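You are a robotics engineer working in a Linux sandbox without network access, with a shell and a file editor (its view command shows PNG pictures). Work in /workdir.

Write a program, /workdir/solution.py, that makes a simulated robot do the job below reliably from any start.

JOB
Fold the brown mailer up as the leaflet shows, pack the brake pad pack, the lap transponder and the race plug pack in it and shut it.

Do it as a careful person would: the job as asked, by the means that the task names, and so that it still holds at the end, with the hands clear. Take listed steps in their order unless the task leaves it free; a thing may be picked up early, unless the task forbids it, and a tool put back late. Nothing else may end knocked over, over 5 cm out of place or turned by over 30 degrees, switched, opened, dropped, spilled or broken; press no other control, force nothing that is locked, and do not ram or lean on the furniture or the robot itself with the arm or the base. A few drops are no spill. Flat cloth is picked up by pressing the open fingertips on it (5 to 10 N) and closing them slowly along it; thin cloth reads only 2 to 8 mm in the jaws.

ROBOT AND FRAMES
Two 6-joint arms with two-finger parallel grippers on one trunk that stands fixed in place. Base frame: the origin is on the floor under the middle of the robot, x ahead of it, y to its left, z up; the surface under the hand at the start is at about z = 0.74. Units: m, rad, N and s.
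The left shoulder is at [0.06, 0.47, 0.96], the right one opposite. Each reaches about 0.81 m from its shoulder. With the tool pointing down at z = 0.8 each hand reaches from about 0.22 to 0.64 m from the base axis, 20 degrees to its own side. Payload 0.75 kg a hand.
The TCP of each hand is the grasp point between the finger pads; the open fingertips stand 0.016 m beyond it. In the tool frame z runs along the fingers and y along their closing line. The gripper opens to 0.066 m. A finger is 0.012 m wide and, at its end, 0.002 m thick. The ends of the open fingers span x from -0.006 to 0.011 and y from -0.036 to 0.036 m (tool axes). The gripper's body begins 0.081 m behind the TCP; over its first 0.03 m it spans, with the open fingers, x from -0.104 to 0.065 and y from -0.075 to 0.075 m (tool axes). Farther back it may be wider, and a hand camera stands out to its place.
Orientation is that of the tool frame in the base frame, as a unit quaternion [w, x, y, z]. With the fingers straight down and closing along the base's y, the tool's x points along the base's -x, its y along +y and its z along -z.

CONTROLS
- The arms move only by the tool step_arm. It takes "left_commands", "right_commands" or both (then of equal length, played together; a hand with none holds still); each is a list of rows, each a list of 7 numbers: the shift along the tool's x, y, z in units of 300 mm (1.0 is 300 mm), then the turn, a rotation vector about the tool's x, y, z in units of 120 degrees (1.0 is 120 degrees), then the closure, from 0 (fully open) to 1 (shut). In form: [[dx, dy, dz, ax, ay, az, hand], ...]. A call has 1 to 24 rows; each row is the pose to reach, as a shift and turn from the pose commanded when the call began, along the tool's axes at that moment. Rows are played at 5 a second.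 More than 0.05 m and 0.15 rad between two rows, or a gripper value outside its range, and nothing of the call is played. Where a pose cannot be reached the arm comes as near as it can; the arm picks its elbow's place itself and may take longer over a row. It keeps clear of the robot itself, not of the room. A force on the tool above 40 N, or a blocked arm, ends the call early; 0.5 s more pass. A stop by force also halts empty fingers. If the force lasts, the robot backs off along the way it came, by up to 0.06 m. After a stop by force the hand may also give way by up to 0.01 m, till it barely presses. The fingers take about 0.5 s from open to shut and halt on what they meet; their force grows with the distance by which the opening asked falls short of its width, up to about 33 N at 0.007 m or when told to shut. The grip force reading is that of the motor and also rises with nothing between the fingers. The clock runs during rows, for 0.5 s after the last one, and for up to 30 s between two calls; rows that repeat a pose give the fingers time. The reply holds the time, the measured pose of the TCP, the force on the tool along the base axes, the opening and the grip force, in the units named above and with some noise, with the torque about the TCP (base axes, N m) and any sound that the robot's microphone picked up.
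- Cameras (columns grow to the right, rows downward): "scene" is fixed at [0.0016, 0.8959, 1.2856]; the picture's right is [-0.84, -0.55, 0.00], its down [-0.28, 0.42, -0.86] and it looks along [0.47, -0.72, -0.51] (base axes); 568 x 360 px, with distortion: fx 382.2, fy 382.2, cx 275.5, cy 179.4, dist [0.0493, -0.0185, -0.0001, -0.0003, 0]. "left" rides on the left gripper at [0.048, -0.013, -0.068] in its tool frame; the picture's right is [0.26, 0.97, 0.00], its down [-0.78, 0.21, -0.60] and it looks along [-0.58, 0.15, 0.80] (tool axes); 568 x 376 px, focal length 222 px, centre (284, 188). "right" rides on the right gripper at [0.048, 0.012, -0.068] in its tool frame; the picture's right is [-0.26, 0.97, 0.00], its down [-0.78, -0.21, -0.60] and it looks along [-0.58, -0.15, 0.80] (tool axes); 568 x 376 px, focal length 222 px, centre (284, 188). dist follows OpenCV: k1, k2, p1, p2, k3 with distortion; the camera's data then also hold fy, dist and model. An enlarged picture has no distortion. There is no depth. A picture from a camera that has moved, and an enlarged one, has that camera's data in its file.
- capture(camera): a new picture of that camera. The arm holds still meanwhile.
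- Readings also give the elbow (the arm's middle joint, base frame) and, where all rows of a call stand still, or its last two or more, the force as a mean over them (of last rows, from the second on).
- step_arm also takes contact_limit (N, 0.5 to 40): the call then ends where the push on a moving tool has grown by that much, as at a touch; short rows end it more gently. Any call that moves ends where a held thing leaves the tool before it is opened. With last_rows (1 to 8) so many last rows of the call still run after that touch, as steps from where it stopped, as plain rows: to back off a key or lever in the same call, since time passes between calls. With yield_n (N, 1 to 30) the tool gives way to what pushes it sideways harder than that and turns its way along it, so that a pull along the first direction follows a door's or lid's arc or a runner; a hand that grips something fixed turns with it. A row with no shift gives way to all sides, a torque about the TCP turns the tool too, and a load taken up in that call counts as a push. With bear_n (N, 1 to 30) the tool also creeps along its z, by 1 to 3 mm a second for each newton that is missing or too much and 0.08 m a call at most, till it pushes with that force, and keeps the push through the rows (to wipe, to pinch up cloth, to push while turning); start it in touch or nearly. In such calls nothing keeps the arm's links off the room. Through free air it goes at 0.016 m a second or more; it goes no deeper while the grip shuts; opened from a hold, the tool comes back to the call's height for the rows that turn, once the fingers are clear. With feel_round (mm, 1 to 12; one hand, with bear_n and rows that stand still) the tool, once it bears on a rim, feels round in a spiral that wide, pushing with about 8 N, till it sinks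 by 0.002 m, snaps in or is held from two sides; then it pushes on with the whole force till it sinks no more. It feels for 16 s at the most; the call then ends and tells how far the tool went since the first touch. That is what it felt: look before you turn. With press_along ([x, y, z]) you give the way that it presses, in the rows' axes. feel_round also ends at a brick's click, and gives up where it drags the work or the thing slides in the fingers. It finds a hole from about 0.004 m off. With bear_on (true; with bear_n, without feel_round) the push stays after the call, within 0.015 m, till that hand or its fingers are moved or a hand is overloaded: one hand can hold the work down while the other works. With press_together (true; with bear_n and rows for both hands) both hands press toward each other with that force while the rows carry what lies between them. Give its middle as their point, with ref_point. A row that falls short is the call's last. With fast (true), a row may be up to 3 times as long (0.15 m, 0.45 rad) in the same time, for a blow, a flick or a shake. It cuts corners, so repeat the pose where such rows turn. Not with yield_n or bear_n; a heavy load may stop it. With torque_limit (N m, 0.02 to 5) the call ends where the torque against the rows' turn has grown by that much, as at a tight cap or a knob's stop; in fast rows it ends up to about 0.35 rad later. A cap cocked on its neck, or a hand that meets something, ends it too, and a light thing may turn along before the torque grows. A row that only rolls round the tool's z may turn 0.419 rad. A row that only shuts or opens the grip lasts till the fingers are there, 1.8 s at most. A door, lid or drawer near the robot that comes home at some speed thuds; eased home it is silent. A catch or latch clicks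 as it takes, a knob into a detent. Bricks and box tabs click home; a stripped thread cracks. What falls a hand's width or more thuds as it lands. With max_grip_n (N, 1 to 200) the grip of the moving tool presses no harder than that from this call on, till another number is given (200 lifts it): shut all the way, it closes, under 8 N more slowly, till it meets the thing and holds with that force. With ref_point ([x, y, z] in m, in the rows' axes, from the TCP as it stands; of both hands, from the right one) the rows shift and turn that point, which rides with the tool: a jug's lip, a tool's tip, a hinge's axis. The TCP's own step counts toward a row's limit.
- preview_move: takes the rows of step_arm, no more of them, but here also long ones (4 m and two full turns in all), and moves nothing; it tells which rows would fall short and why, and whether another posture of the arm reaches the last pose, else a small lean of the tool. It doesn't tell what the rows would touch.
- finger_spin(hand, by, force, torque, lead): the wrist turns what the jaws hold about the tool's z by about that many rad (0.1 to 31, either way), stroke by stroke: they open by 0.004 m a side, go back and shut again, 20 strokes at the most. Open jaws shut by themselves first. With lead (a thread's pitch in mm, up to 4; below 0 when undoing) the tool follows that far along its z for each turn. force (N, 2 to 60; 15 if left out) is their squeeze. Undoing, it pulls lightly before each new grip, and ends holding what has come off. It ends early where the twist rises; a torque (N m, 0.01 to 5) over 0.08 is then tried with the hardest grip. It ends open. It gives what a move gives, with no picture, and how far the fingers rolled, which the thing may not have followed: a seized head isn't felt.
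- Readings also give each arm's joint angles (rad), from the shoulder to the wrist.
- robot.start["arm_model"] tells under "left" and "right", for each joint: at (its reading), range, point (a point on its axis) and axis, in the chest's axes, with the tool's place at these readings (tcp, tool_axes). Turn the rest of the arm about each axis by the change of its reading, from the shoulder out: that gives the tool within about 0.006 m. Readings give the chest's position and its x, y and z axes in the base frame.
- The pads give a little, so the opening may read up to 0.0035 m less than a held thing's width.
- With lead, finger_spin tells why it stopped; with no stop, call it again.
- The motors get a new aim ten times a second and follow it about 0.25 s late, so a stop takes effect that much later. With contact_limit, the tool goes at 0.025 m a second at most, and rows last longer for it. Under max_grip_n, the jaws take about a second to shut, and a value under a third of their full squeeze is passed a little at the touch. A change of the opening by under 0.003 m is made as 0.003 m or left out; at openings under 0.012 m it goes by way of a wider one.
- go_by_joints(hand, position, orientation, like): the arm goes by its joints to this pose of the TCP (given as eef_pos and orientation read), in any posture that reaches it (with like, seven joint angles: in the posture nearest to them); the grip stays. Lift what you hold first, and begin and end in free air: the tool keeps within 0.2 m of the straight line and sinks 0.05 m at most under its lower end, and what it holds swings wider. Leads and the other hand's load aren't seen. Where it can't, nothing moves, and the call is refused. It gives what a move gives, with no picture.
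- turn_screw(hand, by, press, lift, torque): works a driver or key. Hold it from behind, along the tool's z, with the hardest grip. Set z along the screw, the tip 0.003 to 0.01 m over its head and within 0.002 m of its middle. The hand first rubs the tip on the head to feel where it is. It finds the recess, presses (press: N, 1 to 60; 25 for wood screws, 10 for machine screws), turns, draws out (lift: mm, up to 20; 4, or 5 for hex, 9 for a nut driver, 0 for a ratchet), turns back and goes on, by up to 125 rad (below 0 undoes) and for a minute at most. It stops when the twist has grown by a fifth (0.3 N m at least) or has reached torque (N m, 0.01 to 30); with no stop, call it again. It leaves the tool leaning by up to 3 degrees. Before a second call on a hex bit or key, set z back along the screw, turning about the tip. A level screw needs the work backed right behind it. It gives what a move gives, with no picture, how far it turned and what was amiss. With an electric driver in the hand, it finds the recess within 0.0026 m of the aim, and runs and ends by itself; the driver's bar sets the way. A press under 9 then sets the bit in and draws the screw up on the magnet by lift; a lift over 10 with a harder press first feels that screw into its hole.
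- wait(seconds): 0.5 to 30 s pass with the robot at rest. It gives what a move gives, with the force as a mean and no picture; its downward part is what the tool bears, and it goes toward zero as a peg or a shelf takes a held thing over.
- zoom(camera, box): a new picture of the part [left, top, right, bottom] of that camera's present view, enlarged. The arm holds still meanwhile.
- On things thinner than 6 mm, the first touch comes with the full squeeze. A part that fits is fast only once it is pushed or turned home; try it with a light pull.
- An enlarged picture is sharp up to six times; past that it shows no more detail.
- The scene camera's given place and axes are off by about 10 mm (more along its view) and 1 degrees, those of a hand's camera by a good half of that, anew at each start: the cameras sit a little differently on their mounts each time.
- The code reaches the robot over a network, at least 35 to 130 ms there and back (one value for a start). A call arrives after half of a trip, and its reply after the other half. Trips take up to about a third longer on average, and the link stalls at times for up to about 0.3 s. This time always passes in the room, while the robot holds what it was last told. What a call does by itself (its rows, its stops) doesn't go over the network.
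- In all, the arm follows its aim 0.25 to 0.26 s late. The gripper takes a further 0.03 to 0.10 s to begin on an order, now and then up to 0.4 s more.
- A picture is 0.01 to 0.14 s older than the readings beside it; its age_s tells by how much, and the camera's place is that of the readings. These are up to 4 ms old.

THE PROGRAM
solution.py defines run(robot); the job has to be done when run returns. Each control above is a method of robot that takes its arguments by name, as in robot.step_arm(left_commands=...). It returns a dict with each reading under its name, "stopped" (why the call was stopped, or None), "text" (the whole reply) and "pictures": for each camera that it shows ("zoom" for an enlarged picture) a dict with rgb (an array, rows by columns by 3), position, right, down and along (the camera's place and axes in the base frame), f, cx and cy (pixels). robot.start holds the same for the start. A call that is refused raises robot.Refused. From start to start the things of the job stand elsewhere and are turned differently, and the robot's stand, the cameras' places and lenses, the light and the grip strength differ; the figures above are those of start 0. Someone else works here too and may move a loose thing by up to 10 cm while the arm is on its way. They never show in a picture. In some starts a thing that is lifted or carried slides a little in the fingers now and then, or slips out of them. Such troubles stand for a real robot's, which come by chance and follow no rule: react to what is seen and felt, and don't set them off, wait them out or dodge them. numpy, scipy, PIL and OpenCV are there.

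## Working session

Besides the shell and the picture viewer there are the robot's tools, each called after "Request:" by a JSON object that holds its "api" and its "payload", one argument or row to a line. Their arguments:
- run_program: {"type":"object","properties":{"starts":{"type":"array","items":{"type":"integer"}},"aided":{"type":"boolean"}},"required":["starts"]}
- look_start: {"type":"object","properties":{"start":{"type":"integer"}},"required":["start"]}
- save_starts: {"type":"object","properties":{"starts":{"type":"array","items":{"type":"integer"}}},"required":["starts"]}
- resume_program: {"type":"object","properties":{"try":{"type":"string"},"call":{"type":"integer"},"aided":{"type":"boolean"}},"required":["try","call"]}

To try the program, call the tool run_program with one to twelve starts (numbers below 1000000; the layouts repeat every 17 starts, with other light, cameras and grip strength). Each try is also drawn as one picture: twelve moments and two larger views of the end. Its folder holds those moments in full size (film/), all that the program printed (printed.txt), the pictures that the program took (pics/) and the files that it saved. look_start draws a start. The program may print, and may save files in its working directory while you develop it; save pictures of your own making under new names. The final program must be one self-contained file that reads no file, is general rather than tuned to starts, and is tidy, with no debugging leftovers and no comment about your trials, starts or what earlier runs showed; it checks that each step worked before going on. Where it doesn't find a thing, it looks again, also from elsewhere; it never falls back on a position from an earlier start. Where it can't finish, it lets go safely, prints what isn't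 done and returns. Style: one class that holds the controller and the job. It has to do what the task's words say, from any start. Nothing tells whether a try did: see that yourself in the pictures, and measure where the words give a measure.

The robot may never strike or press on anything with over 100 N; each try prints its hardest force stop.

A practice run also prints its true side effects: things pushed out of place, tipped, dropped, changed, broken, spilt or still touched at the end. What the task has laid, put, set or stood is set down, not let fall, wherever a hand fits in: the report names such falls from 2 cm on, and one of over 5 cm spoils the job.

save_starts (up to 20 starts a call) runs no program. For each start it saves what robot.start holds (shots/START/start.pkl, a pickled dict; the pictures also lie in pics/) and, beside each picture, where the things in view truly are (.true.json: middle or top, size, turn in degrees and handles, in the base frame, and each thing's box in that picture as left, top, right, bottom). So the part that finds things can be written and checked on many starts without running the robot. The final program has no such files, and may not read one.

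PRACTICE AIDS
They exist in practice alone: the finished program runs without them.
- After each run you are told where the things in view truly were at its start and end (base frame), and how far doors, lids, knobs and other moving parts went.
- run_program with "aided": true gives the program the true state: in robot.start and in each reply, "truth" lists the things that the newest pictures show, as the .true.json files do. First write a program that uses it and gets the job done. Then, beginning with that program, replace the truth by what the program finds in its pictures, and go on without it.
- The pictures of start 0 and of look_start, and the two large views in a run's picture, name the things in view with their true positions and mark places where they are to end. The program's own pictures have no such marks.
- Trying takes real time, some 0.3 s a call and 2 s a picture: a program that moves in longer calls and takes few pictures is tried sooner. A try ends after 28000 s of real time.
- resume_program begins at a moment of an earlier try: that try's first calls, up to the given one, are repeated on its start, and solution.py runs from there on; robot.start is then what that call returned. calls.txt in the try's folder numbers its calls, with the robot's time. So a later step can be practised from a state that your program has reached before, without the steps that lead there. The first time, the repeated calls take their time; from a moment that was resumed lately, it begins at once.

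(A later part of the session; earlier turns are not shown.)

```bash
cd /workdir && cat > dev/keep.sh <<'E'
#!/bin/sh
for d in /workdir/runs/$1_start*; do n=$(basename $d | sed 's/start//'); mkdir -p /workdir/data/$n; cp $d/o*.pkl $d/s*.pkl $d/printed.txt /workdir/data/$n/ 2>/dev/null; done
E
chmod +x dev/keep.sh; dev/keep.sh 049; cut -c1-200 runs/049_start7/printed.txt | head -75
```

```text
survey 0.81 0/inf 109/0.20 0/inf 21/0.19 25/0.07 55/0.20 196/0.14 136/0.13 134/0.12 185/0.16 246/0.14 50/0.14 49/0.16
place [ 0.3045 -0.1591 -1.7706] bench [0. 0. 0.] {'brake pad pack': array([0.421, 0.189, 0.132]), 'lap transponder': array([ 0.445, -0.449,  2.952]), 'race plug pack': array([ 0.23 , -0.437,  1.349])}
pick brake pad pack left 0.85 [-0.001  0.001 -0.022]
   lifted l [-365.8   43.8   38.7]/[-1.3 -0.7 -3.8] g49.2 F[ 2.  1. -8.]
aside brake pad pack [0.49 0.3  0.11] [0.491 0.299 0.094]
slid 28 28 [-0.0049 -0.0143 -0.0324]
slid 5 5 [-0.0008 -0.002  -0.0033]
survey 0.96 235/0.16 218/0.19 186/0.24 211/0.30 179/0.25 194/0.30 209/0.17 219/0.20 202/0.27 224/0.28 109/0.26 147/0.23 275/0.10 50/0.12 50/0.11
gauge [-0.0031  0.003   0.0138]
[ready t=73 #70]  | M [3. 3. 2.] -0.8 t0 | l [-152.3   -4.5  138. ]/[0. 0. 0.] r [148.4  -3.2 138.2]/[0. 0. 0.]
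[obs:back t=81 #75]  | M [3. 3. 2.] -0.8 t0 | l [ 5.4 92.7  6.2]/[1.5 0.7 0.2] r [  9.9 -77.   61.1]/[-0.1  1.   1.1]
[raised t=97 #84] BW=39.4 FW=5.6 LOW=3.1 ROW=3.0 | M [ 4. 16. 36.] 0.2 t40 | l [ 6.  92.4  5.9]/[ 2.1  0.4 -0.1] r [  1.4 -32.  107.5]/[ 0.3  0.3 -2.5]
[obs:back t=100 #89] BW=15.5 FW=1.1 | M [ 4.  5. 16.] 0.2 t15 | l [ 5.9 92.3  5.7]/[ 2.   0.3 -0.3] r [  1.2 -78.1  45.1]/[ 0.1  0.3 -3. ]
[under t=105 #93] LOW=1.1 ROW=1.1 | M [ 6.  6. 16.] 0.2 t16 | l [-27.9  20.7  29.1]/[2.4 3.7 5. ] r [ 19.4 -70.1  47.5]/[-2.6  0.4  1.7]
[obs:front t=108 #97] FW=41.6 | M [7. 6. 1.] 2.2 t0 | l [-28.7  17.3   6.1]/[1.5 0.3 0. ] r [ 21.2 -62.1  44. ]/[-0.8 -0.6  1.3]
[72 t=116 #100] FW=66.6 | M [3. 4. 1.] -0.8 t0 | l [-31.6  16.1   6.1]/[1.9 0.3 0.1] r [ 17.6 -43.9  56.1]/[-4.4 -5.2  0.3]
[obs:front t=121 #106] FW=36.3 ROW=0.5 | M [3. 4. 1.] -0.8 t0 | l [-28.   40.5   5.5]/[0.8 1.5 0. ] r [ 19.8 -67.4  33.4]/[-2.2  0.2  2.5]
TROUBLE time: 127.5 | stops so far: 1, the hardest at 40 N | stopped in row 13 (left hand): the force on the tool passed its limit at 40 N (the readings are from after the stop); the commanded pose is
[front over t=134 #110] FW=137.5 LFE=-6.8 LOW=0.1 RFE=-6.8 | M [4. 4. 1.] -0.8 t0 | l [-28.2  39.9   5.9]/[0.7 1.9 0.4] r [ 25.4 -11.3  39.5]/[ 0.  -3.4  9.7]
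[obs:front,back,left front ear,right front ear t=142 #117] FW=79.8 LFE=-1.2 RFE=-1.2 | M [ 4.  8. 16.] -0.8 t15 | 
[obs:back t=148 #122]  | M [5. 6. 1.] -0.8 t0 | l [-146.5  142.3  111.4]/[ 3.5  2.3 11.4] r [ -5.8 -11.3   4.3]/[-1.4  1.7 -0.9]
[72 t=162 #126] BW=69.1 LLW=10.8 lid=7.4 | M [3. 3. 1.] -0.8 t0 | l [-107.2   56.   134.8]/[0.6 0.9 5.1] r [ -7.5 -14.1   4.3]/[-0.9  1.8 -0.8]
[obs:back t=173 #134] LLW=1.4 lid=0.8 | M [3. 3. 2.] -0.8 t0 | l [-165.3  158.4   87.1]/[2.9 2.5 6. ] r [187.8  16.8   5.1]/[-1.   1.8 -0.4]
[back over t=193 #140] BW=143.3 LBE=-14.9 lid=3.8 RBE=-14.9 | M [3. 3. 2.] -0.8 t0 | l [ 0.4  5.7 42.6]/[10.4 -4.9 12.6] r [187.7  17.2   5. ]/[-1.   2.2 -0.5]
[obs:back,lid,front t=205 #148] LBE=-1.7 ROW=-0.2 | M [ 2. -1.  2.] 0.2 t0 | 
[obs: t=212 #154]  | M [8. 4. 1.] 2.0 t0 | 
slid 5 5 [ 0.0009 -0.005   0.0487]
[obs: t=219 #160]  | M [6. 2. 2.] 1.0 t0 | 
slid 4 4 [-0.0011 -0.003   0.0312]
[obs: t=224 #165] BW=82.4 | M [3. 3. 2.] -0.8 t0 | l [-157.3    1.2    5.4]/[ 0.4  1.2 -0. ]
[right front ear over t=241 #170] FW=71.8 RBE=-1.7 RFE=152.4 | M [4. 3. 2.] -0.8 t0 | l [-156.4    1.6    5.4]/[ 1.3  1.6 -0. ] r [ 48.3 -35.   25.1]/[-6.3  1.4  8.2]
[obs:right front ear,front t=248 #176] RFE=89.7 | M [4. 3. 2.] -0.8 t0 | l [-156.3    1.7    5.4]/[ 1.4  1.7 -0. ]
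[right back ear over t=268 #182] BW=73.7 RBE=159.4 | M [4. 4. 2.] -0.8 t0 | l [-157.     2.     5.5]/[1.7 1.9 0.1] r [55.2 40.1 15.4]/[ 1.5  2.8 -0.2]
[obs:right back ear,back t=276 #188]  | M [4. 4. 2.] -0.8 t0 | l [-157.     2.     5.4]/[ 1.7  1.9 -0.1]
[obs:front t=285 #195] FW=80.0 | M [3. 3. 2.] -0.8 t0 | l [-158.     1.1    5.4]/[ 1.8  2.  -0. ]
[obs:back t=296 #202] BW=83.5 RLW=0.7 | M [3. 3. 2.] -0.8 t0 | l [-157.8    1.2    5.4]/[ 2.   2.2 -0. ]
[obs: t=304 #209] RBE=94.0 | M [3. 3. 2.] -0.8 t0 | r [157.1   0.8   4.9]/[-0.6  0.8 -0.5]
[left front ear over t=321 #214] FW=71.8 LFE=153.5 | M [3. 3. 2.] -0.8 t0 | l [-49.  -35.2  25.5]/[5.6 1.  8.8] r [156.9   0.9   4.9]/[-0.8  0.9 -0.6]
[obs:left front ear,front t=328 #220] LFE=90.5 | M [3. 3. 2.] -0.8 t0 | r [156.9   1.    4.9]/[-0.9  1.  -0.6]
[left back ear over t=348 #226] BW=74.0 LBE=161.8 | M [2. 3. 2.] -0.8 t0 | l [-55.4  39.9  14.7]/[-1.7  2.8 -0.7] r [156.3   1.3   4.8]/[-1.5  1.3 -0.6]
[obs:left back ear,back t=356 #232]  | M [2. 3. 2.] -0.8 t0 | r [156.4   1.4   4.8]/[-1.4  1.4 -0.7]
[obs:front t=366 #239] FW=80.2 | M [3. 3. 2.] -0.8 t0 | r [157.4   1.4   4.8]/[-1.4  1.4 -0.6]
[obs:back t=377 #246] BW=83.7 | M [3. 3. 2.] -0.8 t0 | r [157.4   1.4   4.8]/[-1.4  1.4 -0.6]
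[obs: t=387 #253] LBE=95.5 lid=1.2 | M [3. 4. 1.] -0.8 t0 | l [-29.2  -2.5   4. ]/[ 2.1  0.7 -0.6]
[raised t=405 #262] RIW=17.6 RWT=14.9 | M [4. 3. 1.] -0.8 t0 | l [-28.7  -3.6   4.2]/[ 2.7  0.6 -0.5] r [170.2  -8.6  40.6]/[ 2.9 -1.  -5.8]
[obs:right inner t=409 #268] RIW=5.8 ROW=0.6 RWT=0.9 | M [4. 3. 1.] -0.8 t0 | l [-28.8  -3.7   4.1]/[ 2.6  0.6 -0.6] r [191.6  -7.2  39.4]/[ 0.2  0.4 -2.9]
[under t=412 #270] ROW=1.3 | M [3. 3. 1.] -0.8 t0 | l [-29.9  -3.6   4.1]/[ 2.5  0.6 -0.6] r [177.4  -7.2  24.7]/[-2.2 -1.2 -0.6]
[48 t=418 #273] RIW=12.6 ROW=48.5 RWT=8.8 | M [3. 3. 1.] -0.8 t0 | l [-29.7  -3.5   4.1]/[ 2.7  0.6 -0.6] r [121.5  -5.1 109.7]/[-0.5  0.9 -1.9]
[obs:right outer,right inner t=422 #278] RIW=6.1 ROW=23.3 RWT=1.3 | M [3. 3. 1.] -0.8 t0 | l [-29.7  -3.5   4.1]/[ 2.7  0.6 -0.6] r [211.3  -7.2  39.9]/[-0.3 -1.2 -3.7]
[over t=434 #282] RIW=17.8 ROW=88.1 RWT=69.3 | M [3. 3. 1.] -0.8 t0 | l [-29.5  -3.4   4.1]/[ 2.9  0.8 -0.6] r [50.6 -5.4 68.7]/[ 0.7  0.6 -1.6]
[obs: t=441 #288] BW=83.1 RIW=15.9 RWT=72.8 | M [3. 3. 1.] -0.8 t0 | r [51.1 -6.  67.8]/[ 1.2 -0.  -2.5]
[eased t=451 #292] BW=81.7 FW=80.9 RBE=89.5 RIW=79.7 RWT=73.7 | M [4. 2. 2.] 0.2 t0 | r [76.2 -6.6 22.3]/[ 1.2 -0.6 -5.7]
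   pinch r [86.4 -7.6 23.4]/[ 0.4 -1.6 -4.6] g8.7 F[-9.  6. -0.] stops so far
   sounds 26 []
[obs:right outer,right inner t=464 #303] RBE=87.5 RFE=87.4 RIW=63.0 ROW=51.0 RWT=45.6 | M [ 22. -42.   1.] 1.2 t0 | 
TROUBLE time: 470.2 | right hand out of reach, approached as far as the arm can: row 7 (row 7: the arm would meet the robot's body; short by 0.004 m and 0.0 rad) | stops so far: 1, the hardest at 40 N
[obs: t=470 #308] BW=77.8 FW=80.1 lid=0.3 ROW=47.3 | M [1. 4. 1.] -0.8 t0 | r [30.2 -1.3  3.3]/[-1.2  1.9 -1.3]
TROUBLE time: 479.5 | right hand out of reach, approached as far as the arm can: row 1 (row 1: the arm would meet the robot's body; short by 0.019 m and 0.035 rad) | stops so far: 1, the hardest at 40
TROUBLE time: 480.3 | right hand out of reach, approached as far as the arm can: row 1 (row 1: the arm would meet the robot's body; short by 0.028 m and 0.035 rad) | stops so far: 1, the hardest at 40
[raised t=484 #317] LOW=0.9 | M [11.  5.  1.] 0.2 t0 | l [-169.8  -11.    11. ]/[  2.5  -3.9 -35.5] r [35.   1.5  3.3]/[ 1.7  5.8 -1.4]
TROUBLE time: 484.6 | right hand out of reach, approached as far as the arm can: row 1 (row 1: the arm would meet the robot's body; short by 0.024 m and 0.035 rad) | stops so far: 1, the hardest at 40
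[obs:left inner t=486 #323] LOW=0.0 | M [12.  4.  1.] 2.2 t0 | l [-184.3   -9.6   52.6]/[12.2 -2.4  9.9] r [34.7  1.4  3.3]/[ 1.4  5.8 -1.4]
[under t=489 #325]  | M [3. 3. 1.] -0.8 t0 | l [-161.9   -7.5   41.4]/[17.7 -1.5 16.1] r [25.5 -1.3  3.3]/[ 1.7  5.7 -1.4]
TROUBLE time: 490.0 | right hand out of reach, approached as far as the arm can: row 1 (row 1: the arm would meet the robot's body; short by 0.023 m and 0.052 rad) | stops so far: 1, the hardest at 40
[48 t=493 #328]  | M [3. 3. 1.] -0.8 t0 | l [-161.5   -5.8   41.6]/[-39.4   0.2 -70. ] r [25.4 -1.3  3.3]/[ 1.6  5.7 -1.4]
TROUBLE time: 493.4 | right hand out of reach, approached as far as the arm can: row 1 (row 1: the arm would meet the robot's body; short by 0.008 m and 0.017 rad) | stops so far: 1, the hardest at 40
[obs:left outer,left inner t=494 #333]  | M [3. 3. 1.] -0.8 t0 | l [-203.3    1.2   54.4]/[ 8.1  5.2 10.7] r [25.4 -1.4  3.3]/[ 1.6  5.6 -1.4]
TROUBLE time: 496.9 | stops so far: 2, the hardest at 48 N | stopped in row 10 (left hand): the force on the tool passed its limit at 48 N (the readings are from after the stop); the commanded pose is
TROUBLE time: 498.0 | stops so far: 3, the hardest at 48 N | stopped in row 3 (left hand): the force on the tool passed its limit at 47 N (the readings are from after the stop); the commanded pose is 
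Traceback (most recent call last):
  File "solution.py", line 1555, in run
```

```bash
cd /workdir && cut -c1-200 runs/049_start6/printed.txt | head -82
```

```text
survey 0.90 13/0.07 116/0.21 7/0.42 98/0.12 58/0.07 113/0.11 159/0.12 128/0.15 169/0.11 205/0.17 250/0.12 50/0.11 52/0.13
place [ 0.3575 -0.155  -1.5074] bench [0. 0. 0.] {'brake pad pack': array([0.36 , 0.321, 2.756]), 'lap transponder': array([ 0.558, -0.371,  2.33 ]), 'race plug pack': array([ 0.671, -0.307,  1.987])}
slid 25 25 [ 0.0001 -0.0197  0.0195]
slid 5 5 [-0.0003 -0.0044  0.0103]
survey 0.93 216/0.14 214/0.22 202/0.21 230/0.25 187/0.26 190/0.16 210/0.16 216/0.20 213/0.25 219/0.21 118/0.14 149/0.21 250/0.12 50/0.09 53/0.13
gauge [ 0.0007  0.001  -0.0055]
[ready t=54 #55]  | M [ 1. -1.  2.] 0.3 t0 | l [-155.4   -3.9  136.1]/[0. 0. 0.] r [146.1  -6.8 137.4]/[0. 0. 0.]
[obs:back t=62 #60]  | M [ 1. -1.  2.] 0.3 t0 | l [ 5.6 92.3  4.9]/[ 1.7  0.3 -1.1] r [  8.4 -77.9  61.4]/[-1.6  0.1  1.4]
[raised t=77 #68] BW=38.6 FW=5.7 LOW=3.1 ROW=3.1 | M [ 2. 11. 36.] 0.3 t39 | l [ 5.7 92.2  5. ]/[ 1.8  0.2 -0.9] r [  0.5 -32.5 106. ]/[-0.6 -2.1 -4. ]
[obs:back t=80 #73] BW=15.8 FW=1.2 | M [ 2.  1. 16.] 0.3 t16 | l [ 5.8 92.2  4.8]/[ 1.9  0.2 -1.1] r [  1.5 -77.9  45.2]/[ 0.4 -1.3 -2.8]
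[under t=86 #77] LOW=1.1 ROW=1.1 | M [ 2.  2. 17.] 0.3 t16 | l [-26.3  20.7  28.7]/[3.9 3.7 4.6] r [ 21.2 -70.9  48. ]/[-0.8 -0.7  0.8]
[obs:front t=88 #81] FW=40.9 | M [2. 2. 1.] 1.3 t0 | l [-28.4  17.6   5.7]/[ 1.8  0.6 -0.4] r [ 21.7 -62.4  44.8]/[-0.3 -2.6  0.2]
[72 t=97 #84] FW=66.8 ROW=0.4 | M [2. 0. 1.] 1.3 t0 | l [-28.9  15.4   5.7]/[ 2.2  0.9 -0.3] r [ 18.4 -43.   55.3]/[-3.6 -4.4 -0.6]
[obs:front t=102 #90] BW=14.7 FW=36.7 | M [2. 0. 1.] 1.3 t0 | l [-29.   41.2   4.9]/[-0.1  2.2 -0.6] r [ 21.9 -67.4  31.2]/[-0.1  0.2  0.3]
[front over t=116 #94] FW=147.2 LFE=-28.5 LOW=0.1 RFE=-28.5 | M [1. 1. 1.] 0.3 t0 | l [-29.3  41.4   4.7]/[-0.2  2.8 -0.8] r [27.  -6.9 32.3]/[1.7 0.9 2.4]
[obs:front,back,left front ear,right front ear t=124 #101] FW=86.4 LFE=-13.4 RFE=-13.4 | M [ 2.  3. 16.] 0.3 t15 | 
[obs:back t=130 #106]  | M [2. 1. 1.] 0.3 t0 | l [-150.   140.7  101. ]/[0.  0.7 1. ] r [ -3.4 -11.2   4.3]/[ 1.   1.8 -0.9]
[72 t=144 #110] BW=67.5 LLW=10.9 lid=7.6 | M [ 1. -1.  1.] 0.3 t0 | l [-109.8   55.2  126.1]/[-2.1  0.3 -3.7] r [ -4.6 -13.1   4.2]/[ 0.9  1.8 -0.9]
[obs:back t=156 #118] LLW=1.0 lid=0.5 | M [-0. -1.  2.] 0.3 t0 | l [-169.6  155.    77.3]/[-1.5 -0.9 -4. ] r [188.6  17.3   5.1]/[-0.2  2.3 -0.3]
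[back over t=176 #124] BW=148.4 FW=83.7 LBE=-28.0 LLW=0.2 lid=6.5 RBE=-28.0 | M [1. 0. 1.] 0.3 t0 | l [ 1.3  0.4 37.3]/[ 11.3 -10.2   7.4] r [189.6  17.4   5.1]/[-0.2  2.4 -0.4]
[obs:back,lid,front t=188 #132] LBE=-12.6 | M [0. 0. 1.] 0.3 t0 | 
[obs: t=195 #138]  | M [2. 1. 2.] 1.0 t0 | 
slid 4 4 [ 0.0017 -0.001   0.012 ]
[obs: t=200 #143] BW=86.8 | M [ 2. -1.  2.] 0.3 t0 | l [-157.2    1.1    5.7]/[0.6 1.1 0.2]
[right front ear over t=217 #148] FW=77.9 RBE=-12.6 RFE=159.1 | M [ 1. -1.  2.] 0.3 t0 | l [-157.9    1.3    5.7]/[0.8 1.3 0.2] r [ 53.  -36.7  17.1]/[-1.7 -1.6  1.5]
[obs:right front ear,front t=224 #154] RFE=93.9 | M [ 1. -1.  2.] 0.3 t0 | l [-157.9    1.3    5.6]/[0.8 1.3 0.1]
[right back ear over t=244 #160] BW=77.2 RBE=158.2 | M [ 1. -1.  2.] 0.3 t0 | l [-157.8    1.4    5.7]/[0.9 1.3 0.3] r [54.3 39.5 15.5]/[0.6 3.4 1.2]
[obs:right back ear,back t=253 #166]  | M [ 1. -1.  2.] 0.3 t0 | l [-157.8    1.4    5.7]/[1.  1.4 0.2]
[obs:front t=262 #173] FW=86.7 | M [ 1. -1.  2.] 0.3 t0 | l [-157.8    1.4    5.7]/[1.  1.4 0.2]
[obs:back t=272 #180] BW=86.0 | M [ 1. -1.  2.] 0.3 t0 | l [-157.7    1.5    5.7]/[1.1 1.5 0.3]
[obs: t=280 #187] RBE=93.4 | M [ 1. -1.  2.] 0.3 t0 | r [156.7   0.5   5.2]/[-1.1  0.5 -0.3]
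[left front ear over t=297 #192] FW=79.4 LFE=157.6 | M [ 0. -1.  2.] 1.3 t0 | l [-52.3 -36.6  15.7]/[ 2.5 -2.4  1.2] r [156.4   0.7   5.2]/[-1.4  0.7 -0.3]
[obs:left front ear,front t=305 #198] LFE=92.9 | M [ 0. -1.  2.] 1.3 t0 | r [156.3   0.8   5.1]/[-1.5  0.8 -0.4]
[left back ear over t=325 #204] BW=76.8 LBE=159.5 | M [1. 0. 1.] 0.3 t0 | l [-53.9  39.6  16.4]/[-0.2  3.2  1.8] r [157.3  -1.7   5.1]/[-1.5  1.1 -0.4]
[obs:left back ear,back t=333 #210]  | M [1. 0. 2.] -0.7 t0 | r [157.3  -1.7   5. ]/[-1.4  1.1 -0.4]
[obs:front t=343 #217] FW=86.9 | M [ 1. -1.  2.] 0.3 t0 | r [157.2   0.2   5.1]/[-1.5  1.2 -0.4]
[obs:back t=353 #224] BW=84.6 | M [ 1. -1.  2.] 0.3 t0 | r [157.3   0.2   5.1]/[-1.5  1.2 -0.4]
[obs: t=363 #231] LBE=94.2 lid=5.5 | M [0. 0. 1.] 0.3 t0 | l [-29.3  -2.    3.6]/[ 2.1  1.2 -1. ]
[raised t=382 #240] RIW=21.1 RWT=13.9 | M [ 1. -1.  1.] 0.3 t0 | l [-27.4  -3.    3.4]/[ 3.   1.2 -1.2] r [168.4  -9.4  42.6]/[ 3.  -0.9 -3.7]
[obs:right inner t=386 #246] RIW=8.0 RWT=0.8 | M [ 1. -1.  1.] 0.3 t0 | l [-27.3  -3.1   3.4]/[ 3.1  1.2 -1.3] r [188.6  -7.5  41.8]/[-0.9  1.  -0.5]
[under t=390 #248]  | M [ 1. -1.  1.] 0.3 t0 | l [-27.3  -3.1   3.4]/[ 3.1  1.1 -1.3] r [177.3  -6.6  25.3]/[-2.4 -0.6 -0.1]
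[48 t=396 #251] RIW=15.1 ROW=48.2 RWT=8.4 | M [ 1. -1.  1.] 0.3 t0 | l [-27.3  -3.    3.4]/[ 3.1  1.2 -1.3] r [121.7  -5.2 111.3]/[-0.3  0.8 -0.3]
[obs:right outer,right inner t=399 #256] RIW=8.5 ROW=23.3 RWT=1.3 | M [ 1. -1.  1.] 0.3 t0 | l [-27.3  -3.1   3.4]/[ 3.1  1.1 -1.3] r [212.1  -5.8  42.9]/[ 0.6  0.2 -0.8]
[over t=412 #260] RIW=22.4 ROW=88.7 RWT=65.8 | M [ 1. -1.  1.] 0.3 t0 | l [-27.2  -2.9   3.5]/[ 3.2  1.3 -1.2] r [49.6 -6.9 68.5]/[-0.3 -0.9 -1.8]
[obs: t=419 #266] RIW=20.3 RWT=69.2 | M [ 1. -1.  1.] 0.3 t0 | r [49.8 -7.2 67.5]/[-0.1 -1.2 -2.8]
[eased t=429 #270] BW=86.2 RBE=91.9 RFE=92.5 RIW=49.8 ROW=90.2 RWT=97.8 | M [ 3. -2.  2.] 0.3 t0 | r [75.1 -7.3 25.4]/[ 0.1 -1.3 -2.6]
   pinch r [84.2 -6.6 28.8]/[-1.8 -0.6  0.8] g15.0 F[-10.   6.  -4.]
   sounds 14 ['click', 'click']
[obs:right outer,right inner t=441 #279] RBE=89.5 RFE=89.5 RIW=98.9 ROW=89.6 RWT=80.3 | M [ 2. -1.  1.] 0.3 t0 | 
[obs: t=448 #284] BW=87.8 FW=87.8 | M [ 1. -1.  1.] 0.3 t0 | r [31.7 -3.3  3. ]/[ 0.3 -0.1 -1.7]
[raised t=467 #293] LIW=13.7 LOW=11.0 LWT=14.4 | M [-1. -1.  1.] 0.3 t0 | l [-161.2  -12.4   42.6]/[ 5.6 -5.7 -4. ] r [29.1 -3.1  2.8]/[-2.3  0.1 -1.8]
[obs:left inner t=471 #299] LIW=2.9 LOW=0.8 LWT=3.4 | M [-1. -1.  1.] 0.3 t0 | l [-189.7   -7.3   43.1]/[ 1.  -0.6  0.5] r [29.1 -3.1  2.9]/[-2.3  0.2 -1.7]
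[under t=474 #301] LOW=2.0 | M [ 1. -1.  1.] 0.3 t0 | l [-177.1   -6.5   25.6]/[ 2.6 -0.5  0.3] r [31.1 -3.   2.9]/[-2.3  0.2 -1.7]
[48 t=480 #304] LIW=9.0 LOW=49.8 LWT=10.5 | M [ 1. -1.  1.] 0.3 t0 | l [-121.1   -4.3  111.6]/[ 0.9  1.7 -0. ] r [31.1 -3.   2.9]/[-2.3  0.3 -1.7]
[obs:left outer,left inner t=484 #309] LIW=3.0 LOW=24.1 LWT=3.5 | M [ 1. -1.  1.] 0.3 t0 | l [-211.4   -7.1   43.5]/[ 0.1 -1.1 -0.1] r [31.1 -3.   2.9]/[-2.3  0.2 -1.7]
[over t=496 #313] LIW=14.3 LOW=87.4 LWT=73.0 | M [ 1. -1.  1.] 0.3 t0 | l [-50.8  -5.4  69.6]/[-0.9  0.6 -0.8] r [31.  -2.9  3. ]/[-2.4  0.3 -1.7]
[obs: t=503 #319] LIW=12.4 LWT=76.5 | M [ 0. -1.  1.] 0.3 t0 | l [-51.5  -5.8  68.5]/[-1.5  0.2 -1.8]
[eased t=514 #323] LBE=92.2 LFE=92.2 LIW=49.6 LOW=89.8 LWT=98.2 lid=4.7 | M [-1. -2.  1.] 0.3 t0 | l [-74.6  -6.7  24.2]/[ 0.4 -0.7 -3.8]
   pinch l [-85.8  -5.3  26.6]/[ 0.2  0.7 -1.4] g8.3 F[ 9.  4. -3.]
   sounds 26 []
[obs:left outer,left inner t=527 #334] LBE=89.5 LFE=89.5 LIW=102.5 LWT=76.6 | M [-2. -1.  1.] 0.3 t0 | 
pick brake pad pack left 0.95 [-0.002  0.003  0.017]
   lifted l [-318.9  -17.1   41.3]/[-0.4 -0.9 -1.2] g49.5 F[ 0.  1. -7.]
[over t=544 #348]  | M [ 1. -1.  1.] 0.3 t0 | l [-24.2   2.1  96.8]/[1.8 1.1 1.8]
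   down l [-23.1   6.1  11.3]/[2.9 1.1 2. ] g49.5 F[-7. -4.  2.]
[packed brake pad pack t=549 #352]  | M [-2. -2.  1.] -0.7 t0 | l [ 0.1 -1.3 65.7]/[ 0.1 -1.3 -4.3]
     brake [-26.   9.  11.] 88 t0;
[packed brake pad pack t=554 #354] LIW=101.6 LWT=77.6 | M [-4. -3.  1.] -0.7 t0 | l [-0.8  1.4 66.4]/[-0.8  1.4 -3.6]
     brake [-27.   8.  11.] 88 t0;
[obs: t=559 #359]  | M [-4. -3.  1.] -0.7 t0 | 
pick lap transponder right 0.91 [ 0.     0.001 -0.008]
   lifted r [379.  182.   40.2]/[ 0.5 -1.5 -3.3] g41.5 F[-0.  0. -6.]
[over t=578 #373] BW=90.1 LWT=78.7 RLW=-1.1 | M [ -6. -12.   1.] -4.7 t0 | r [28.7  0.9 95.6]/[-1.3 -0.1  0.6]
   down r [28.4  5.4 13.3]/[-1.6  0.4  3. ] g41.5 F[10. -6.  5.]
[packed lap transponder t=584 #377] LIW=100.2 | M [  6. -17.   1.] -0.7 t0 | r [-0.1  0.3 70.5]/[-0.1  0.3  0.5]
     brake [-27.  -4.  11.] 91 t0; lap t [35.  5. 12.] 92 t0;
[packed lap transponder t=588 #379]  | M [  6. -17.   1.] -0.7 t0 | r [ 2.6 -0.4 66. ]/[ 2.6 -0.4 -4. ]
     brake [-27.  -4.  11.] 91 t0; lap t [36.  5. 12.] 91 t0;
[obs: t=593 #384]  | M [  6. -17.   1.] -0.7 t0 | 
pick race plug pack right 0.86 [ 0.001 -0.     0.037]
   lifted r [306.7 316.1  42.4]/[ 1.4 -1.5 -5.1] g24.0 F[ 2. -0. -6.]
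[over t=611 #397] lid=3.8 | M [ 1. -1.  1.] 0.3 t0 | r [ 3.8  0.2 95. ]/[-0.2 -0.8 -0. ]
```

```bash
cd /workdir && cut -c1-190 runs/049_start15/printed.txt | grep -n "" | sed -n '1,80p' | grep -v "ear\|pick\|lifted\|aside" | cut -d: -f2- | sed 's/  */ /g'
```

```text
survey 0.91 19/0.08 49/0.14 51/0.13 135/0.12 98/0.23 146/0.13 188/0.19 181/0.13 174/0.17 239/0.12 329/0.13 54/0.15 48/0.14
place [ 0.4162 -0.1432 -0.3588] bench [0. 0. 0.] {'brake pad pack': array([0.451, 0.351, 0.337]), 'lap transponder': array([ 0.513, -0.361, 1.73 ]), 'race plug pack': array([ 0.408, -0.337,
slid 43 43 [ 0.0236 -0.0414 0.3189]
slid 14 14 [ 0.0072 -0.0102 0.1114]
slid 6 6 [ 0.0072 -0.004 0.0509]
slid 4 4 [ 0.0014 -0.0021 0.0226]
survey 0.94 197/0.23 237/0.15 212/0.39 228/0.23 190/0.30 184/0.40 209/0.26 227/0.22 219/0.28 222/0.29 149/0.41 141/0.23 316/0.15 54/0.13 49/0.10
gauge [ 0.001 -0.0025 -0.0121]
[ready t=78 #69] | M [-2. -1. 2.] 0.7 t0 | l [-151.4 -2.6 140.2]/[0. 0. 0.] r [148.4 -9.3 141. ]/[0. 0. 0.]
[obs:back t=86 #74] | M [-2. -1. 2.] 0.7 t0 | l [ 5.2 92.1 4.9]/[ 1.3 0.1 -1.1] r [ 8.7 -79.1 60.8]/[-1.3 -1.1 0.8]
[raised t=102 #83] BW=38.1 FW=5.7 LOW=2.7 ROW=2.8 | M [-2. 10. 35.] 0.7 t38 | l [ 5.5 92.3 4.7]/[ 1.6 0.3 -1.2] r [ -0.3 -32.9 105.1]/[ 0. -2.1 -4.9]
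[obs:back t=106 #88] BW=15.6 FW=1.3 | M [-2. 1. 16.] 0.7 t16 | l [ 5.4 92.1 4.9]/[ 1.5 0.1 -1.1] r [ 0.8 -77.6 44.9]/[ 1.1 -0.6 -3.1]
[under t=111 #92] LOW=1.2 ROW=1.2 | M [-1. 1. 16.] 0.7 t16 | l [-27.3 17.4 24.1]/[3. 0.4 0.1] r [ 21. -69.7 46.1]/[-1. 0.7 -0.2]
[obs:front t=114 #96] FW=40.8 | M [-1. 2. 1.] 1.7 t0 | l [-28.1 17. 5.1]/[ 2.1 0. -1. ] r [ 20.2 -61.4 43.6]/[-1.8 -0.5 0.3]
[72 t=122 #99] FW=64.7 LOW=0.5 ROW=0.5 | M [-2. 0. 1.] 0.7 t0 | l [-28.7 14.8 5. ]/[ 2.4 0.2 -1.1] r [ 17.3 -44.3 56.1]/[-4.7 -5.7 0.2]
[obs:front t=127 #105] FW=35.5 | M [-2. 0. 1.] 0.7 t0 | l [-26.5 40.8 4.6]/[ 2.3 1.8 -0.9] r [ 19.6 -67.9 29.4]/[-2.4 -0.3 -1.5]
[front over t=140 #109] FW=148.6 LFE=-34.9 RFE=-34.9 | M [-2. 0. 1.] 0.7 t0 | l [-26.8 40.4 4.4]/[ 2. 2.4 -1.1] r [25.6 -8.3 30.8]/[ 0.2 -0.5 1. ]
[obs:back t=154 #121] | M [-2. 0. 1.] 0.7 t0 | l [-148.5 139.3 102.8]/[ 1.5 -0.7 2.8] r [ -5.2 -13.7 4.3]/[-0.8 -0.7 -0.8]
[72 t=169 #125] BW=68.3 LLW=10.1 lid=7.8 | M [-2. 0. 1.] 0.7 t0 | l [-108.8 55.4 128.9]/[-1.1 0.5 -0.8] r [ -5.4 -14.6 4.2]/[-1. -0.6 -0.9]
[obs:back t=180 #133] LLW=0.6 lid=0.1 | M [-4. 0. 2.] 0.7 t0 | l [-168.8 157. 83.1]/[-0.7 1.2 1.7] r [189.4 18.5 4.8]/[ 0.7 3.5 -0.6]
[back over t=200 #139] BW=148.3 FW=84.3 LBE=-27.8 LLW=-0.1 lid=6.4 RBE=-27.8 | M [-2. 0. 1.] 0.7 t0 | l [ 2.6 -0.5 37.5]/[ 12.6 -11.1 7.6] r [191.3 17.8 4.6]/[ 0.6 3.9 -0.8]
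[obs:back,lid,front t=212 #147] RBE=-12.5 ROW=-0.2 | M [-3. -1. 2.] 0.7 t0 | 
[obs: t=219 #153] LBE=-12.4 | M [-3. 1. 1.] 2.0 t0 | 
slid 4 4 [0.002 0.0005 0.0228]
[obs: t=223 #158] BW=87.1 lid=5.8 | M [-2. -1. 2.] 0.7 t0 | l [-155.3 1.6 5.1]/[ 2.4 1.6 -0.4]
[obs:front t=286 #188] FW=87.4 | M [-2. -1. 2.] 0.7 t0 | l [-155.1 2. 4.8]/[ 2.7 2. -0.6]
[obs:back t=296 #195] BW=86.8 | M [-2. -1. 2.] 0.7 t0 | l [-155. 2. 4.9]/[ 2.8 2. -0.5]
[obs: t=303 #202] RBE=92.7 | M [-2. 0. 2.] 0.7 t0 | r [157.4 -0.4 5.1]/[-0.4 -0.4 -0.3]
[obs:front t=365 #232] FW=87.7 | M [-2. -1. 2.] 0.7 t0 | r [158. -1. 5.1]/[-0.7 0. -0.3]
[obs:back t=375 #239] BW=84.9 | M [-2. -1. 2.] 0.7 t0 | r [157.8 -1.2 5. ]/[-0.9 -0.2 -0.4]
[obs: t=386 #246] LBE=94.5 | M [-2. 0. 1.] 0.7 t0 | l [-30.4 -1.7 3. ]/[ 1. 1.5 -1.7]
[raised t=405 #255] RIW=19.0 RWT=14.3 | M [-2. -1. 1.] 0.7 t0 | l [-29.7 -3.2 2.9]/[ 1.7 1.1 -1.8] r [170.1 -10.7 41.5]/[ 4.1 -2. -4.8]
[obs:right inner t=409 #261] RIW=7.2 RWT=1.2 | M [-2. -1. 1.] 0.7 t0 | l [-29.8 -3. 2.8]/[ 1.6 1.2 -1.8] r [192.6 -11.1 39.7]/[ 2.5 -2.4 -2.6]
[under t=412 #263] ROW=0.8 | M [-2. -1. 1.] 0.7 t0 | l [-29.8 -3.1 2.8]/[ 1.6 1.2 -1.8] r [178.1 -7.2 24.3]/[-1.6 -1.2 -1. ]
[48 t=418 #266] RIW=13.8 ROW=48.4 RWT=8.6 | M [-2. -1. 1.] 0.7 t0 | l [-29.7 -3.1 2.9]/[ 1.7 1.1 -1.8] r [122.9 -5.6 111.4]/[ 0.9 0.4 -0.2]
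[obs:right outer,right inner t=421 #271] RIW=7.4 ROW=23.3 RWT=1.3 | M [-2. -1. 1.] 0.7 t0 | l [-29.7 -3.1 2.9]/[ 1.7 1.2 -1.8] r [210.5 -7.2 42.4]/[-1. -1.2 -1.3]
[over t=434 #275] RIW=19.1 ROW=87.7 RWT=72.1 | M [-2. -1. 1.] 0.7 t0 | l [-29.6 -3. 2.9]/[ 1.8 1.2 -1.8] r [51.6 -6.4 67.2]/[ 1.7 -0.4 -3.1]
[obs: t=440 #281] RIW=17.2 RWT=75.2 | M [-2. -1. 1.] 0.7 t0 | r [51.8 -6.5 66.7]/[ 1.8 -0.5 -3.6]
[eased t=451 #285] BW=85.9 lid=5.0 RBE=89.3 RFE=89.3 RIW=51.7 ROW=88.7 RWT=97.1 | M [-1. 0. 2.] 0.7 t0 | r [75.5 -6.8 25.3]/[ 0.5 -0.8 -2.7]
 pinch r [85. -4.2 28.1]/[-1. 1.8 0.1] g8.6 F[-8. 6. -5.]
 sounds 26 []
[obs:right outer,right inner t=465 #296] LIW=0.7 LWT=0.9 RFE=88.6 RIW=63.3 ROW=51.4 RWT=53.0 | M [-12. -8. 1.] -1.3 t0 | 
[obs: t=472 #301] FW=86.0 RBE=97.6 RFE=98.0 RIW=83.2 ROW=54.6 RWT=36.9 | M [-2. 1. 1.] 0.7 t0 | r [28.4 -3.4 4.6]/[-3. -0.2 -0. ]
[raised t=490 #309] BW=86.6 FW=86.7 LIW=13.6 LOW=9.2 LWT=23.7 RBE=118.1 RFE=118.3 RIW=81.4 ROW=58.1 | M [-1. -2. 1.] 0.7 t0 | l [-154. -15.5 45.2]/[11.2 -7.3 -1.2] r [25. -6.4 3.8]/[-
[obs:left inner t=494 #315] LIW=5.0 LOW=0.9 LWT=11.2 RBE=117.4 RFE=117.5 RWT=38.5 | M [-1. -2. 1.] 0.7 t0 | l [-187.7 -7.3 41.9]/[ 1.2 0.9 -0.5] r [24.9 -6.2 3.8]/[-6.5 -0.9 -0.8]
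[under t=497 #317] | M [-2. -1. 1.] 0.7 t0 | l [-177.3 -7.8 24.2]/[ 2.3 -1.8 -1.1] r [23.9 -5.2 3.8]/[-6.5 -0.9 -0.8]
[48 t=503 #320] LIW=10.7 LOW=45.1 LWT=20.2 RBE=116.2 RFE=116.3 | M [-2. -1. 1.] 0.7 t0 | l [-121.3 -4.6 112.9]/[0.8 1.4 1.3] r [24. -5.2 3.8]/[-6.4 -1. -0.9]
[obs:left outer,left inner t=506 #325] LIW=5.0 LOW=21.4 LWT=11.2 RBE=115.6 | M [-2. -1. 1.] 0.7 t0 | l [-211.5 -5.6 45.3]/[0.1 0.4 1.7] r [24. -5.1 3.8]/[-6.4 -0.9 -0.9]
[over t=519 #329] LIW=15.9 LOW=86.2 LWT=75.9 RBE=113.8 RFE=114.6 | M [-2. -1. 1.] 0.7 t0 | l [-50.7 -6. 67.2]/[-0.8 0. -3.2] r [24. -5.3 3.8]/[-6.4 -1. -0.9]
[obs: t=526 #335] LIW=14.1 LWT=77.9 RFE=95.3 | M [-2. -1. 1.] 0.7 t0 | l [-51.1 -6.1 67. ]/[-1.1 -0.1 -3.4]
[eased t=537 #339] BW=87.7 LBE=89.3 LFE=89.4 LIW=50.2 LOW=88.7 LWT=97.7 | M [-3. -0. 2.] -0.3 t0 | l [-75.6 -5.8 26.9]/[-0.6 0.2 -1.1]
 pinch l [-82.9 -6.3 31.3]/[ 3.1 -0.3 3.3] g16.8 F[10. 5. -3.]
 sounds 26 []
[obs:left outer,left inner t=550 #350] LBE=88.4 LFE=87.6 LIW=47.6 LOW=50.2 LWT=54.7 RIW=59.4 ROW=45.6 RWT=47.7 | M [ -7. -11. 1.] 1.7 t0 | 
[over t=570 #367] BW=86.4 | M [-2. -1. 1.] 0.7 t0 | l [-26.4 0. 94. ]/[-0.4 -1. -1. ]
 down l [-24.5 5.6 9.4]/[1.5 0.6 0.1] g49.2 F[-6. -3. 3.]
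[packed brake pad pack t=575 #371] LIW=46.0 RBE=92.2 | M [-2. -1. 1.] 0.7 t0 | l [ 0.6 0.7 68.9]/[ 0.6 0.7 -1.1]
 brake [-24. 8. 11.] 91 t0;
[packed brake pad pack t=580 #373] LOW=41.4 | M [1. 1. 1.] 0.7 t0 | l [-2.2 -0.1 66.9]/[-2.2 -0.1 -3.1]
 brake [-21. 10. 11.] 91 t0;
[obs: t=585 #378] LWT=52.5 | M [1. 1. 1.] 0.7 t0 | 
[over t=604 #392] | M [-2. -1. 1.] 0.7 t0 | r [30.2 -0.6 91.6]/[ 0.2 -1.6 -3.4]
 down r [29.7 4.1 11.2]/[-0.3 -0.9 0.9] g41.6 F[ 7. -5. 4.]
[packed lap transponder t=609 #396] RFE=87.2 RIW=57.0 | M [-2. -1. 1.] 0.7 t0 | r [-1.7 -2.5 70.4]/[-1.7 -2.5 0.4]
 brake [-28. 9. 11.] 90 t0; lap t [29. 4. 12.] -89 t0;
[packed lap transponder t=614 #398] ROW=40.2 | M [-2. -1. 1.] 0.7 t0 | r [ 2.6 1.8 64.6]/[ 2.6 1.8 -5.4]
 brake [-28. 9. 11.] 90 t0; lap t [26. 6. 12.] -89 t0;
```

```bash
cd /workdir && cut -c1-190 runs/049_start13/printed.txt | sed -n '1,72p' | grep -v "ear over\|pick\|lifted\|aside" | sed 's/  */ /g'
```

```text
survey 0.94 39/0.17 45/0.07 16/0.08 75/0.11 81/0.12 110/0.20 178/0.15 187/0.13 247/0.13 197/0.12 268/0.11 48/0.15 51/0.13
place [ 0.3293 -0.047 -1.8944] bench [0. 0.033 0.3665] {'brake pad pack': array([0.387, 0.221, 2.099]), 'lap transponder': array([ 0.358, -0.364, 1.986]), 'race plug pack': array([ 0.
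slid 33 33 [-0.0061 -0.008 -0.1169]
slid 6 6 [-0.0008 -0.0007 -0.0271]
survey 0.92 223/0.15 233/0.21 187/0.22 187/0.12 174/0.17 191/0.17 193/0.15 176/0.19 178/0.17 181/0.14 159/0.16 74/0.17 231/0.11 48/0.15 51/0.11
gauge [-0.0031 0.001 0.0069]
[ready t=72 #70] | M [2. 3. 2.] -0.4 t0 | l [-113.1 35.2 138.6]/[0. 0. 0.] r [170.6 -65.2 139.1]/[0. 0. 0.]
[obs:back t=80 #75] | M [2. 3. 2.] -0.4 t0 | l [ 4.7 91.6 5.4]/[ 0.9 -0.4 -0.6] r [ 9.9 -78.5 61.1]/[-0.1 -0.5 1.1]
[raised t=95 #83] BW=38.9 FW=5.3 LOW=2.8 ROW=2.7 | M [ 2. 15. 36.] -0.4 t39 | l [ 5. 91.7 5.4]/[ 1.2 -0.3 -0.5] r [ 1.4 -32.1 106.5]/[ 0.3 -0.4 -3.5]
[obs:back t=98 #88] BW=15.5 FW=1.2 | M [ 3. 4. 16.] -0.4 t16 | l [ 5.2 91.7 5.4]/[ 1.3 -0.3 -0.6] r [ 1.6 -78.9 46.3]/[ 0.5 -1.1 -1.7]
[under t=103 #92] LOW=1.1 ROW=1.1 | M [ 3. 4. 16.] -0.4 t16 | l [-27.3 17.1 25.9]/[2.9 0.1 1.9] r [ 20.6 -70.2 47.2]/[-1.4 0.2 1.3]
[obs:front t=106 #96] FW=40.4 | M [3. 5. 1.] 1.6 t0 | l [-28.3 16. 5.4]/[ 2. -1. -0.7] r [ 23.1 -62.8 44. ]/[ 1.1 -1.5 1.3]
[72 t=114 #99] FW=67.1 | M [2. 3. 1.] -0.4 t0 | l [-28.7 14.1 5.4]/[ 2. -1.1 -0.7] r [ 16. -43.1 55.5]/[-6. -4.5 -0.4]
[obs:front t=120 #105] FW=36.8 | M [2. 3. 1.] -0.4 t0 | l [-27.8 39.4 4.8]/[ 1. 0.4 -0.7] r [ 20.6 -67.2 32. ]/[-1.4 0.3 1.1]
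TROUBLE time: 126.6 | stops so far: 1, the hardest at 40 N | stopped in row 13 (left hand): the force on the tool passed its limit at 40 N (the readings are from after the stop); the command
[front over t=133 #109] FW=143.4 LFE=-20.3 RFE=-20.3 ROW=0.4 | M [3. 4. 1.] -0.4 t0 | l [-27.7 40.1 5.6]/[1.1 1.1 0.1] r [27.3 -7.6 36.2]/[1.9 0.3 6.3]
[obs:front,back,left front ear,right front ear t=142 #116] FW=83.7 LFE=-8.1 RFE=-8.1 | M [ 4. 8. 16.] -0.4 t16 | 
[obs:back t=147 #121] | M [4. 6. 1.] -0.4 t0 | l [-146.4 141.4 107.3]/[3.6 1.4 7.3] r [ -4.2 -10.1 4.3]/[ 0.2 2.9 -0.8]
[72 t=161 #125] BW=68.6 LLW=10.1 LOW=0.5 lid=7.5 | M [2. 3. 1.] -0.4 t0 | l [-106.2 57.1 133.6]/[1.5 2.3 3.9] r [ -6.3 -13.4 4.2]/[ 0.5 3. -1. ]
[obs:back t=172 #133] LLW=1.3 lid=0.7 | M [1. 3. 2.] -0.4 t0 | l [-165.8 156.4 87. ]/[2.4 0.6 5.4] r [187.8 17.9 4.8]/[-1. 2.9 -0.6]
[back over t=193 #139] BW=144.0 LBE=-17.4 lid=4.3 RBE=-17.4 | M [2. 3. 1.] -0.4 t0 | l [ 2.1 4. 41.3]/[12.1 -6.6 11.4] r [188.8 17.7 4.6]/[-0.9 3.1 -0.9]
[obs:back,lid,front t=204 #147] LBE=-5.7 | M [ 2. -1. 2.] 0.6 t0 | 
[obs: t=214 #154] | M [ -8. -13. 1.] 10.0 t0 | 
slid 15 15 [-0.0161 0.009 0.1814]
[obs: t=222 #160] | M [ -1. -19. 1.] 8.0 t0 | 
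slid 8 8 [-0.0221 0.002 0.1465]
[obs: t=230 #166] | M [ 2. -21. 2.] 7.0 t0 | 
slid 8 8 [-0.0241 -0.001 0.1291]
[obs: t=238 #172] | M [ 3. -21. 2.] 7.0 t0 | 
slid 8 8 [-0.0241 -0.002 0.1291]
[obs: t=246 #178] | M [ 4. -19. 2.] 8.0 t0 | 
slid 8 8 [-0.0221 -0.003 0.1465]
[obs: t=255 #184] | M [ 3. -19. 2.] 7.0 t0 | 
slid 8 8 [-0.0221 -0.002 0.1291]
[obs: t=262 #190] | M [ 2. -21. 1.] 6.0 t0 | 
slid 7 7 [-0.0241 -0.001 0.1116]
[obs: t=269 #196] | M [ 3. -18. 1.] 5.0 t0 | 
slid 7 7 [-0.0211 -0.002 0.0942]
[obs: t=278 #202] | M [ 3. -15. 2.] 5.0 t0 | 
slid 7 7 [-0.0181 -0.002 0.0942]
[obs: t=285 #208] | M [ 2. -12. 1.] 4.0 t0 | 
slid 6 6 [-0.0151 -0.001 0.0767]
[obs: t=290 #213] BW=79.4 | M [1. 3. 2.] -0.4 t0 | l [-155.9 3.3 5.2]/[ 1.8 3.3 -0.3]
[obs:right front ear,front t=314 #224] RFE=93.3 | M [1. 3. 2.] -0.4 t0 | l [-155.9 3.3 5.1]/[ 1.9 3.3 -0.3]
[obs:right back ear,back t=342 #236] | M [1. 3. 2.] -0.4 t0 | l [-155.7 3.3 5.1]/[ 2.1 3.3 -0.3]
[obs:front t=351 #243] FW=83.9 | M [1. 3. 2.] -0.4 t0 | l [-155.8 3.4 5.1]/[ 2. 3.4 -0.3]
[obs:back t=362 #250] BW=84.0 RLW=0.8 | M [1. 4. 2.] -0.4 t0 | l [-155.7 3.4 5.1]/[ 2.1 3.4 -0.3]
[obs: t=369 #257] RBE=94.5 | M [0. 4. 2.] -0.4 t0 | r [156.3 0.4 4.9]/[-1.4 0.4 -0.6]
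[obs:left front ear,front t=393 #268] LFE=90.8 | M [1. 3. 2.] -0.4 t0 | r [157. -0.5 4.8]/[-1.7 0.5 -0.6]
[obs:left back ear,back t=421 #280] | M [1. 3. 2.] -0.4 t0 | r [157. -0.4 4.8]/[-1.7 0.6 -0.6]
[obs:front t=430 #287] FW=84.1 | M [1. 3. 2.] -0.4 t0 | r [157. -0.4 4.8]/[-1.7 0.6 -0.6]
[obs:back t=441 #294] BW=84.2 | M [1. 3. 2.] -0.4 t0 | r [156.9 -0.3 4.8]/[-1.8 0.8 -0.7]
[obs: t=451 #301] BW=82.9 LBE=94.5 lid=0.8 | M [7. 7. 1.] -0.4 t0 | l [-31.8 -1.4 3.2]/[-0.4 1.8 -1.5]
[raised t=469 #310] RIW=14.9 RWT=14.1 | M [3. 3. 1.] -0.4 t0 | l [-34.7 -5.3 3.2]/[ 2. 1.5 -1.5] r [173.9 -8.3 37.7]/[ 6.4 -0.8 -8.6]
[obs:right inner t=473 #316] RIW=1.2 RWT=1.1 | M [3. 3. 1.] -0.4 t0 | l [-34.7 -5.2 3.2]/[ 2. 1.6 -1.5] r [192.2 -9.6 38.2]/[ 0.5 -2.1 -4. ]
[under t=476 #318] | M [1. 3. 1.] -0.4 t0 | l [-36.8 -4.9 3.1]/[ 1.9 1.8 -1.6] r [191.2 0.3 24.1]/[11.6 6.3 -1.2]
[48 t=482 #321] RIW=6.8 ROW=51.9 RWT=7.7 | M [1. 3. 1.] -0.4 t0 | l [-36.8 -5.1 3.1]/[ 1.9 1.5 -1.5] r [120.9 -5.2 108.9]/[-1.1 0.8 -2.7]
[obs:right outer,right inner t=486 #326] RIW=1.3 ROW=24.9 RWT=1.3 | M [1. 3. 1.] -0.4 t0 | l [-36.8 -5.1 3.1]/[ 1.9 1.5 -1.5] r [211.3 -7.5 40.8]/[-0.2 -1.5 -2.8]
[over t=498 #330] BW=82.3 RIW=11.3 ROW=88.2 RWT=81.7 | M [1. 3. 1.] -0.4 t0 | l [-36.8 -5.1 3.2]/[ 1.8 1.5 -1.5] r [52.7 -4.4 65.1]/[ 2.7 1.6 -5.2]
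[obs: t=505 #336] RIW=9.6 RWT=84.3 | M [1. 3. 1.] -0.4 t0 | r [52.2 -5. 64.5]/[ 2.2 1. -5.8]
[eased t=515 #340] BW=83.9 RBE=89.6 RFE=89.6 RIW=63.6 RWT=90.0 | M [2. 3. 2.] -0.4 t0 | r [76.4 -6.6 20.9]/[ 1.4 -0.6 -7.1]
 pinch r [86.4 -6.8 22.4]/[ 0.4 -0.8 -5.6] g8.5 F[-6. 6. -6.] stops so far
 sounds 26 []
[obs:right outer,right inner t=528 #351] RIW=109.0 ROW=89.8 RWT=69.6 | M [5. 2. 1.] -0.4 t0 | 
[obs: t=535 #356] | M [0. 4. 1.] -0.4 t0 | r [30.2 -2.1 3.2]/[-1.2 1.1 -1.5]
```

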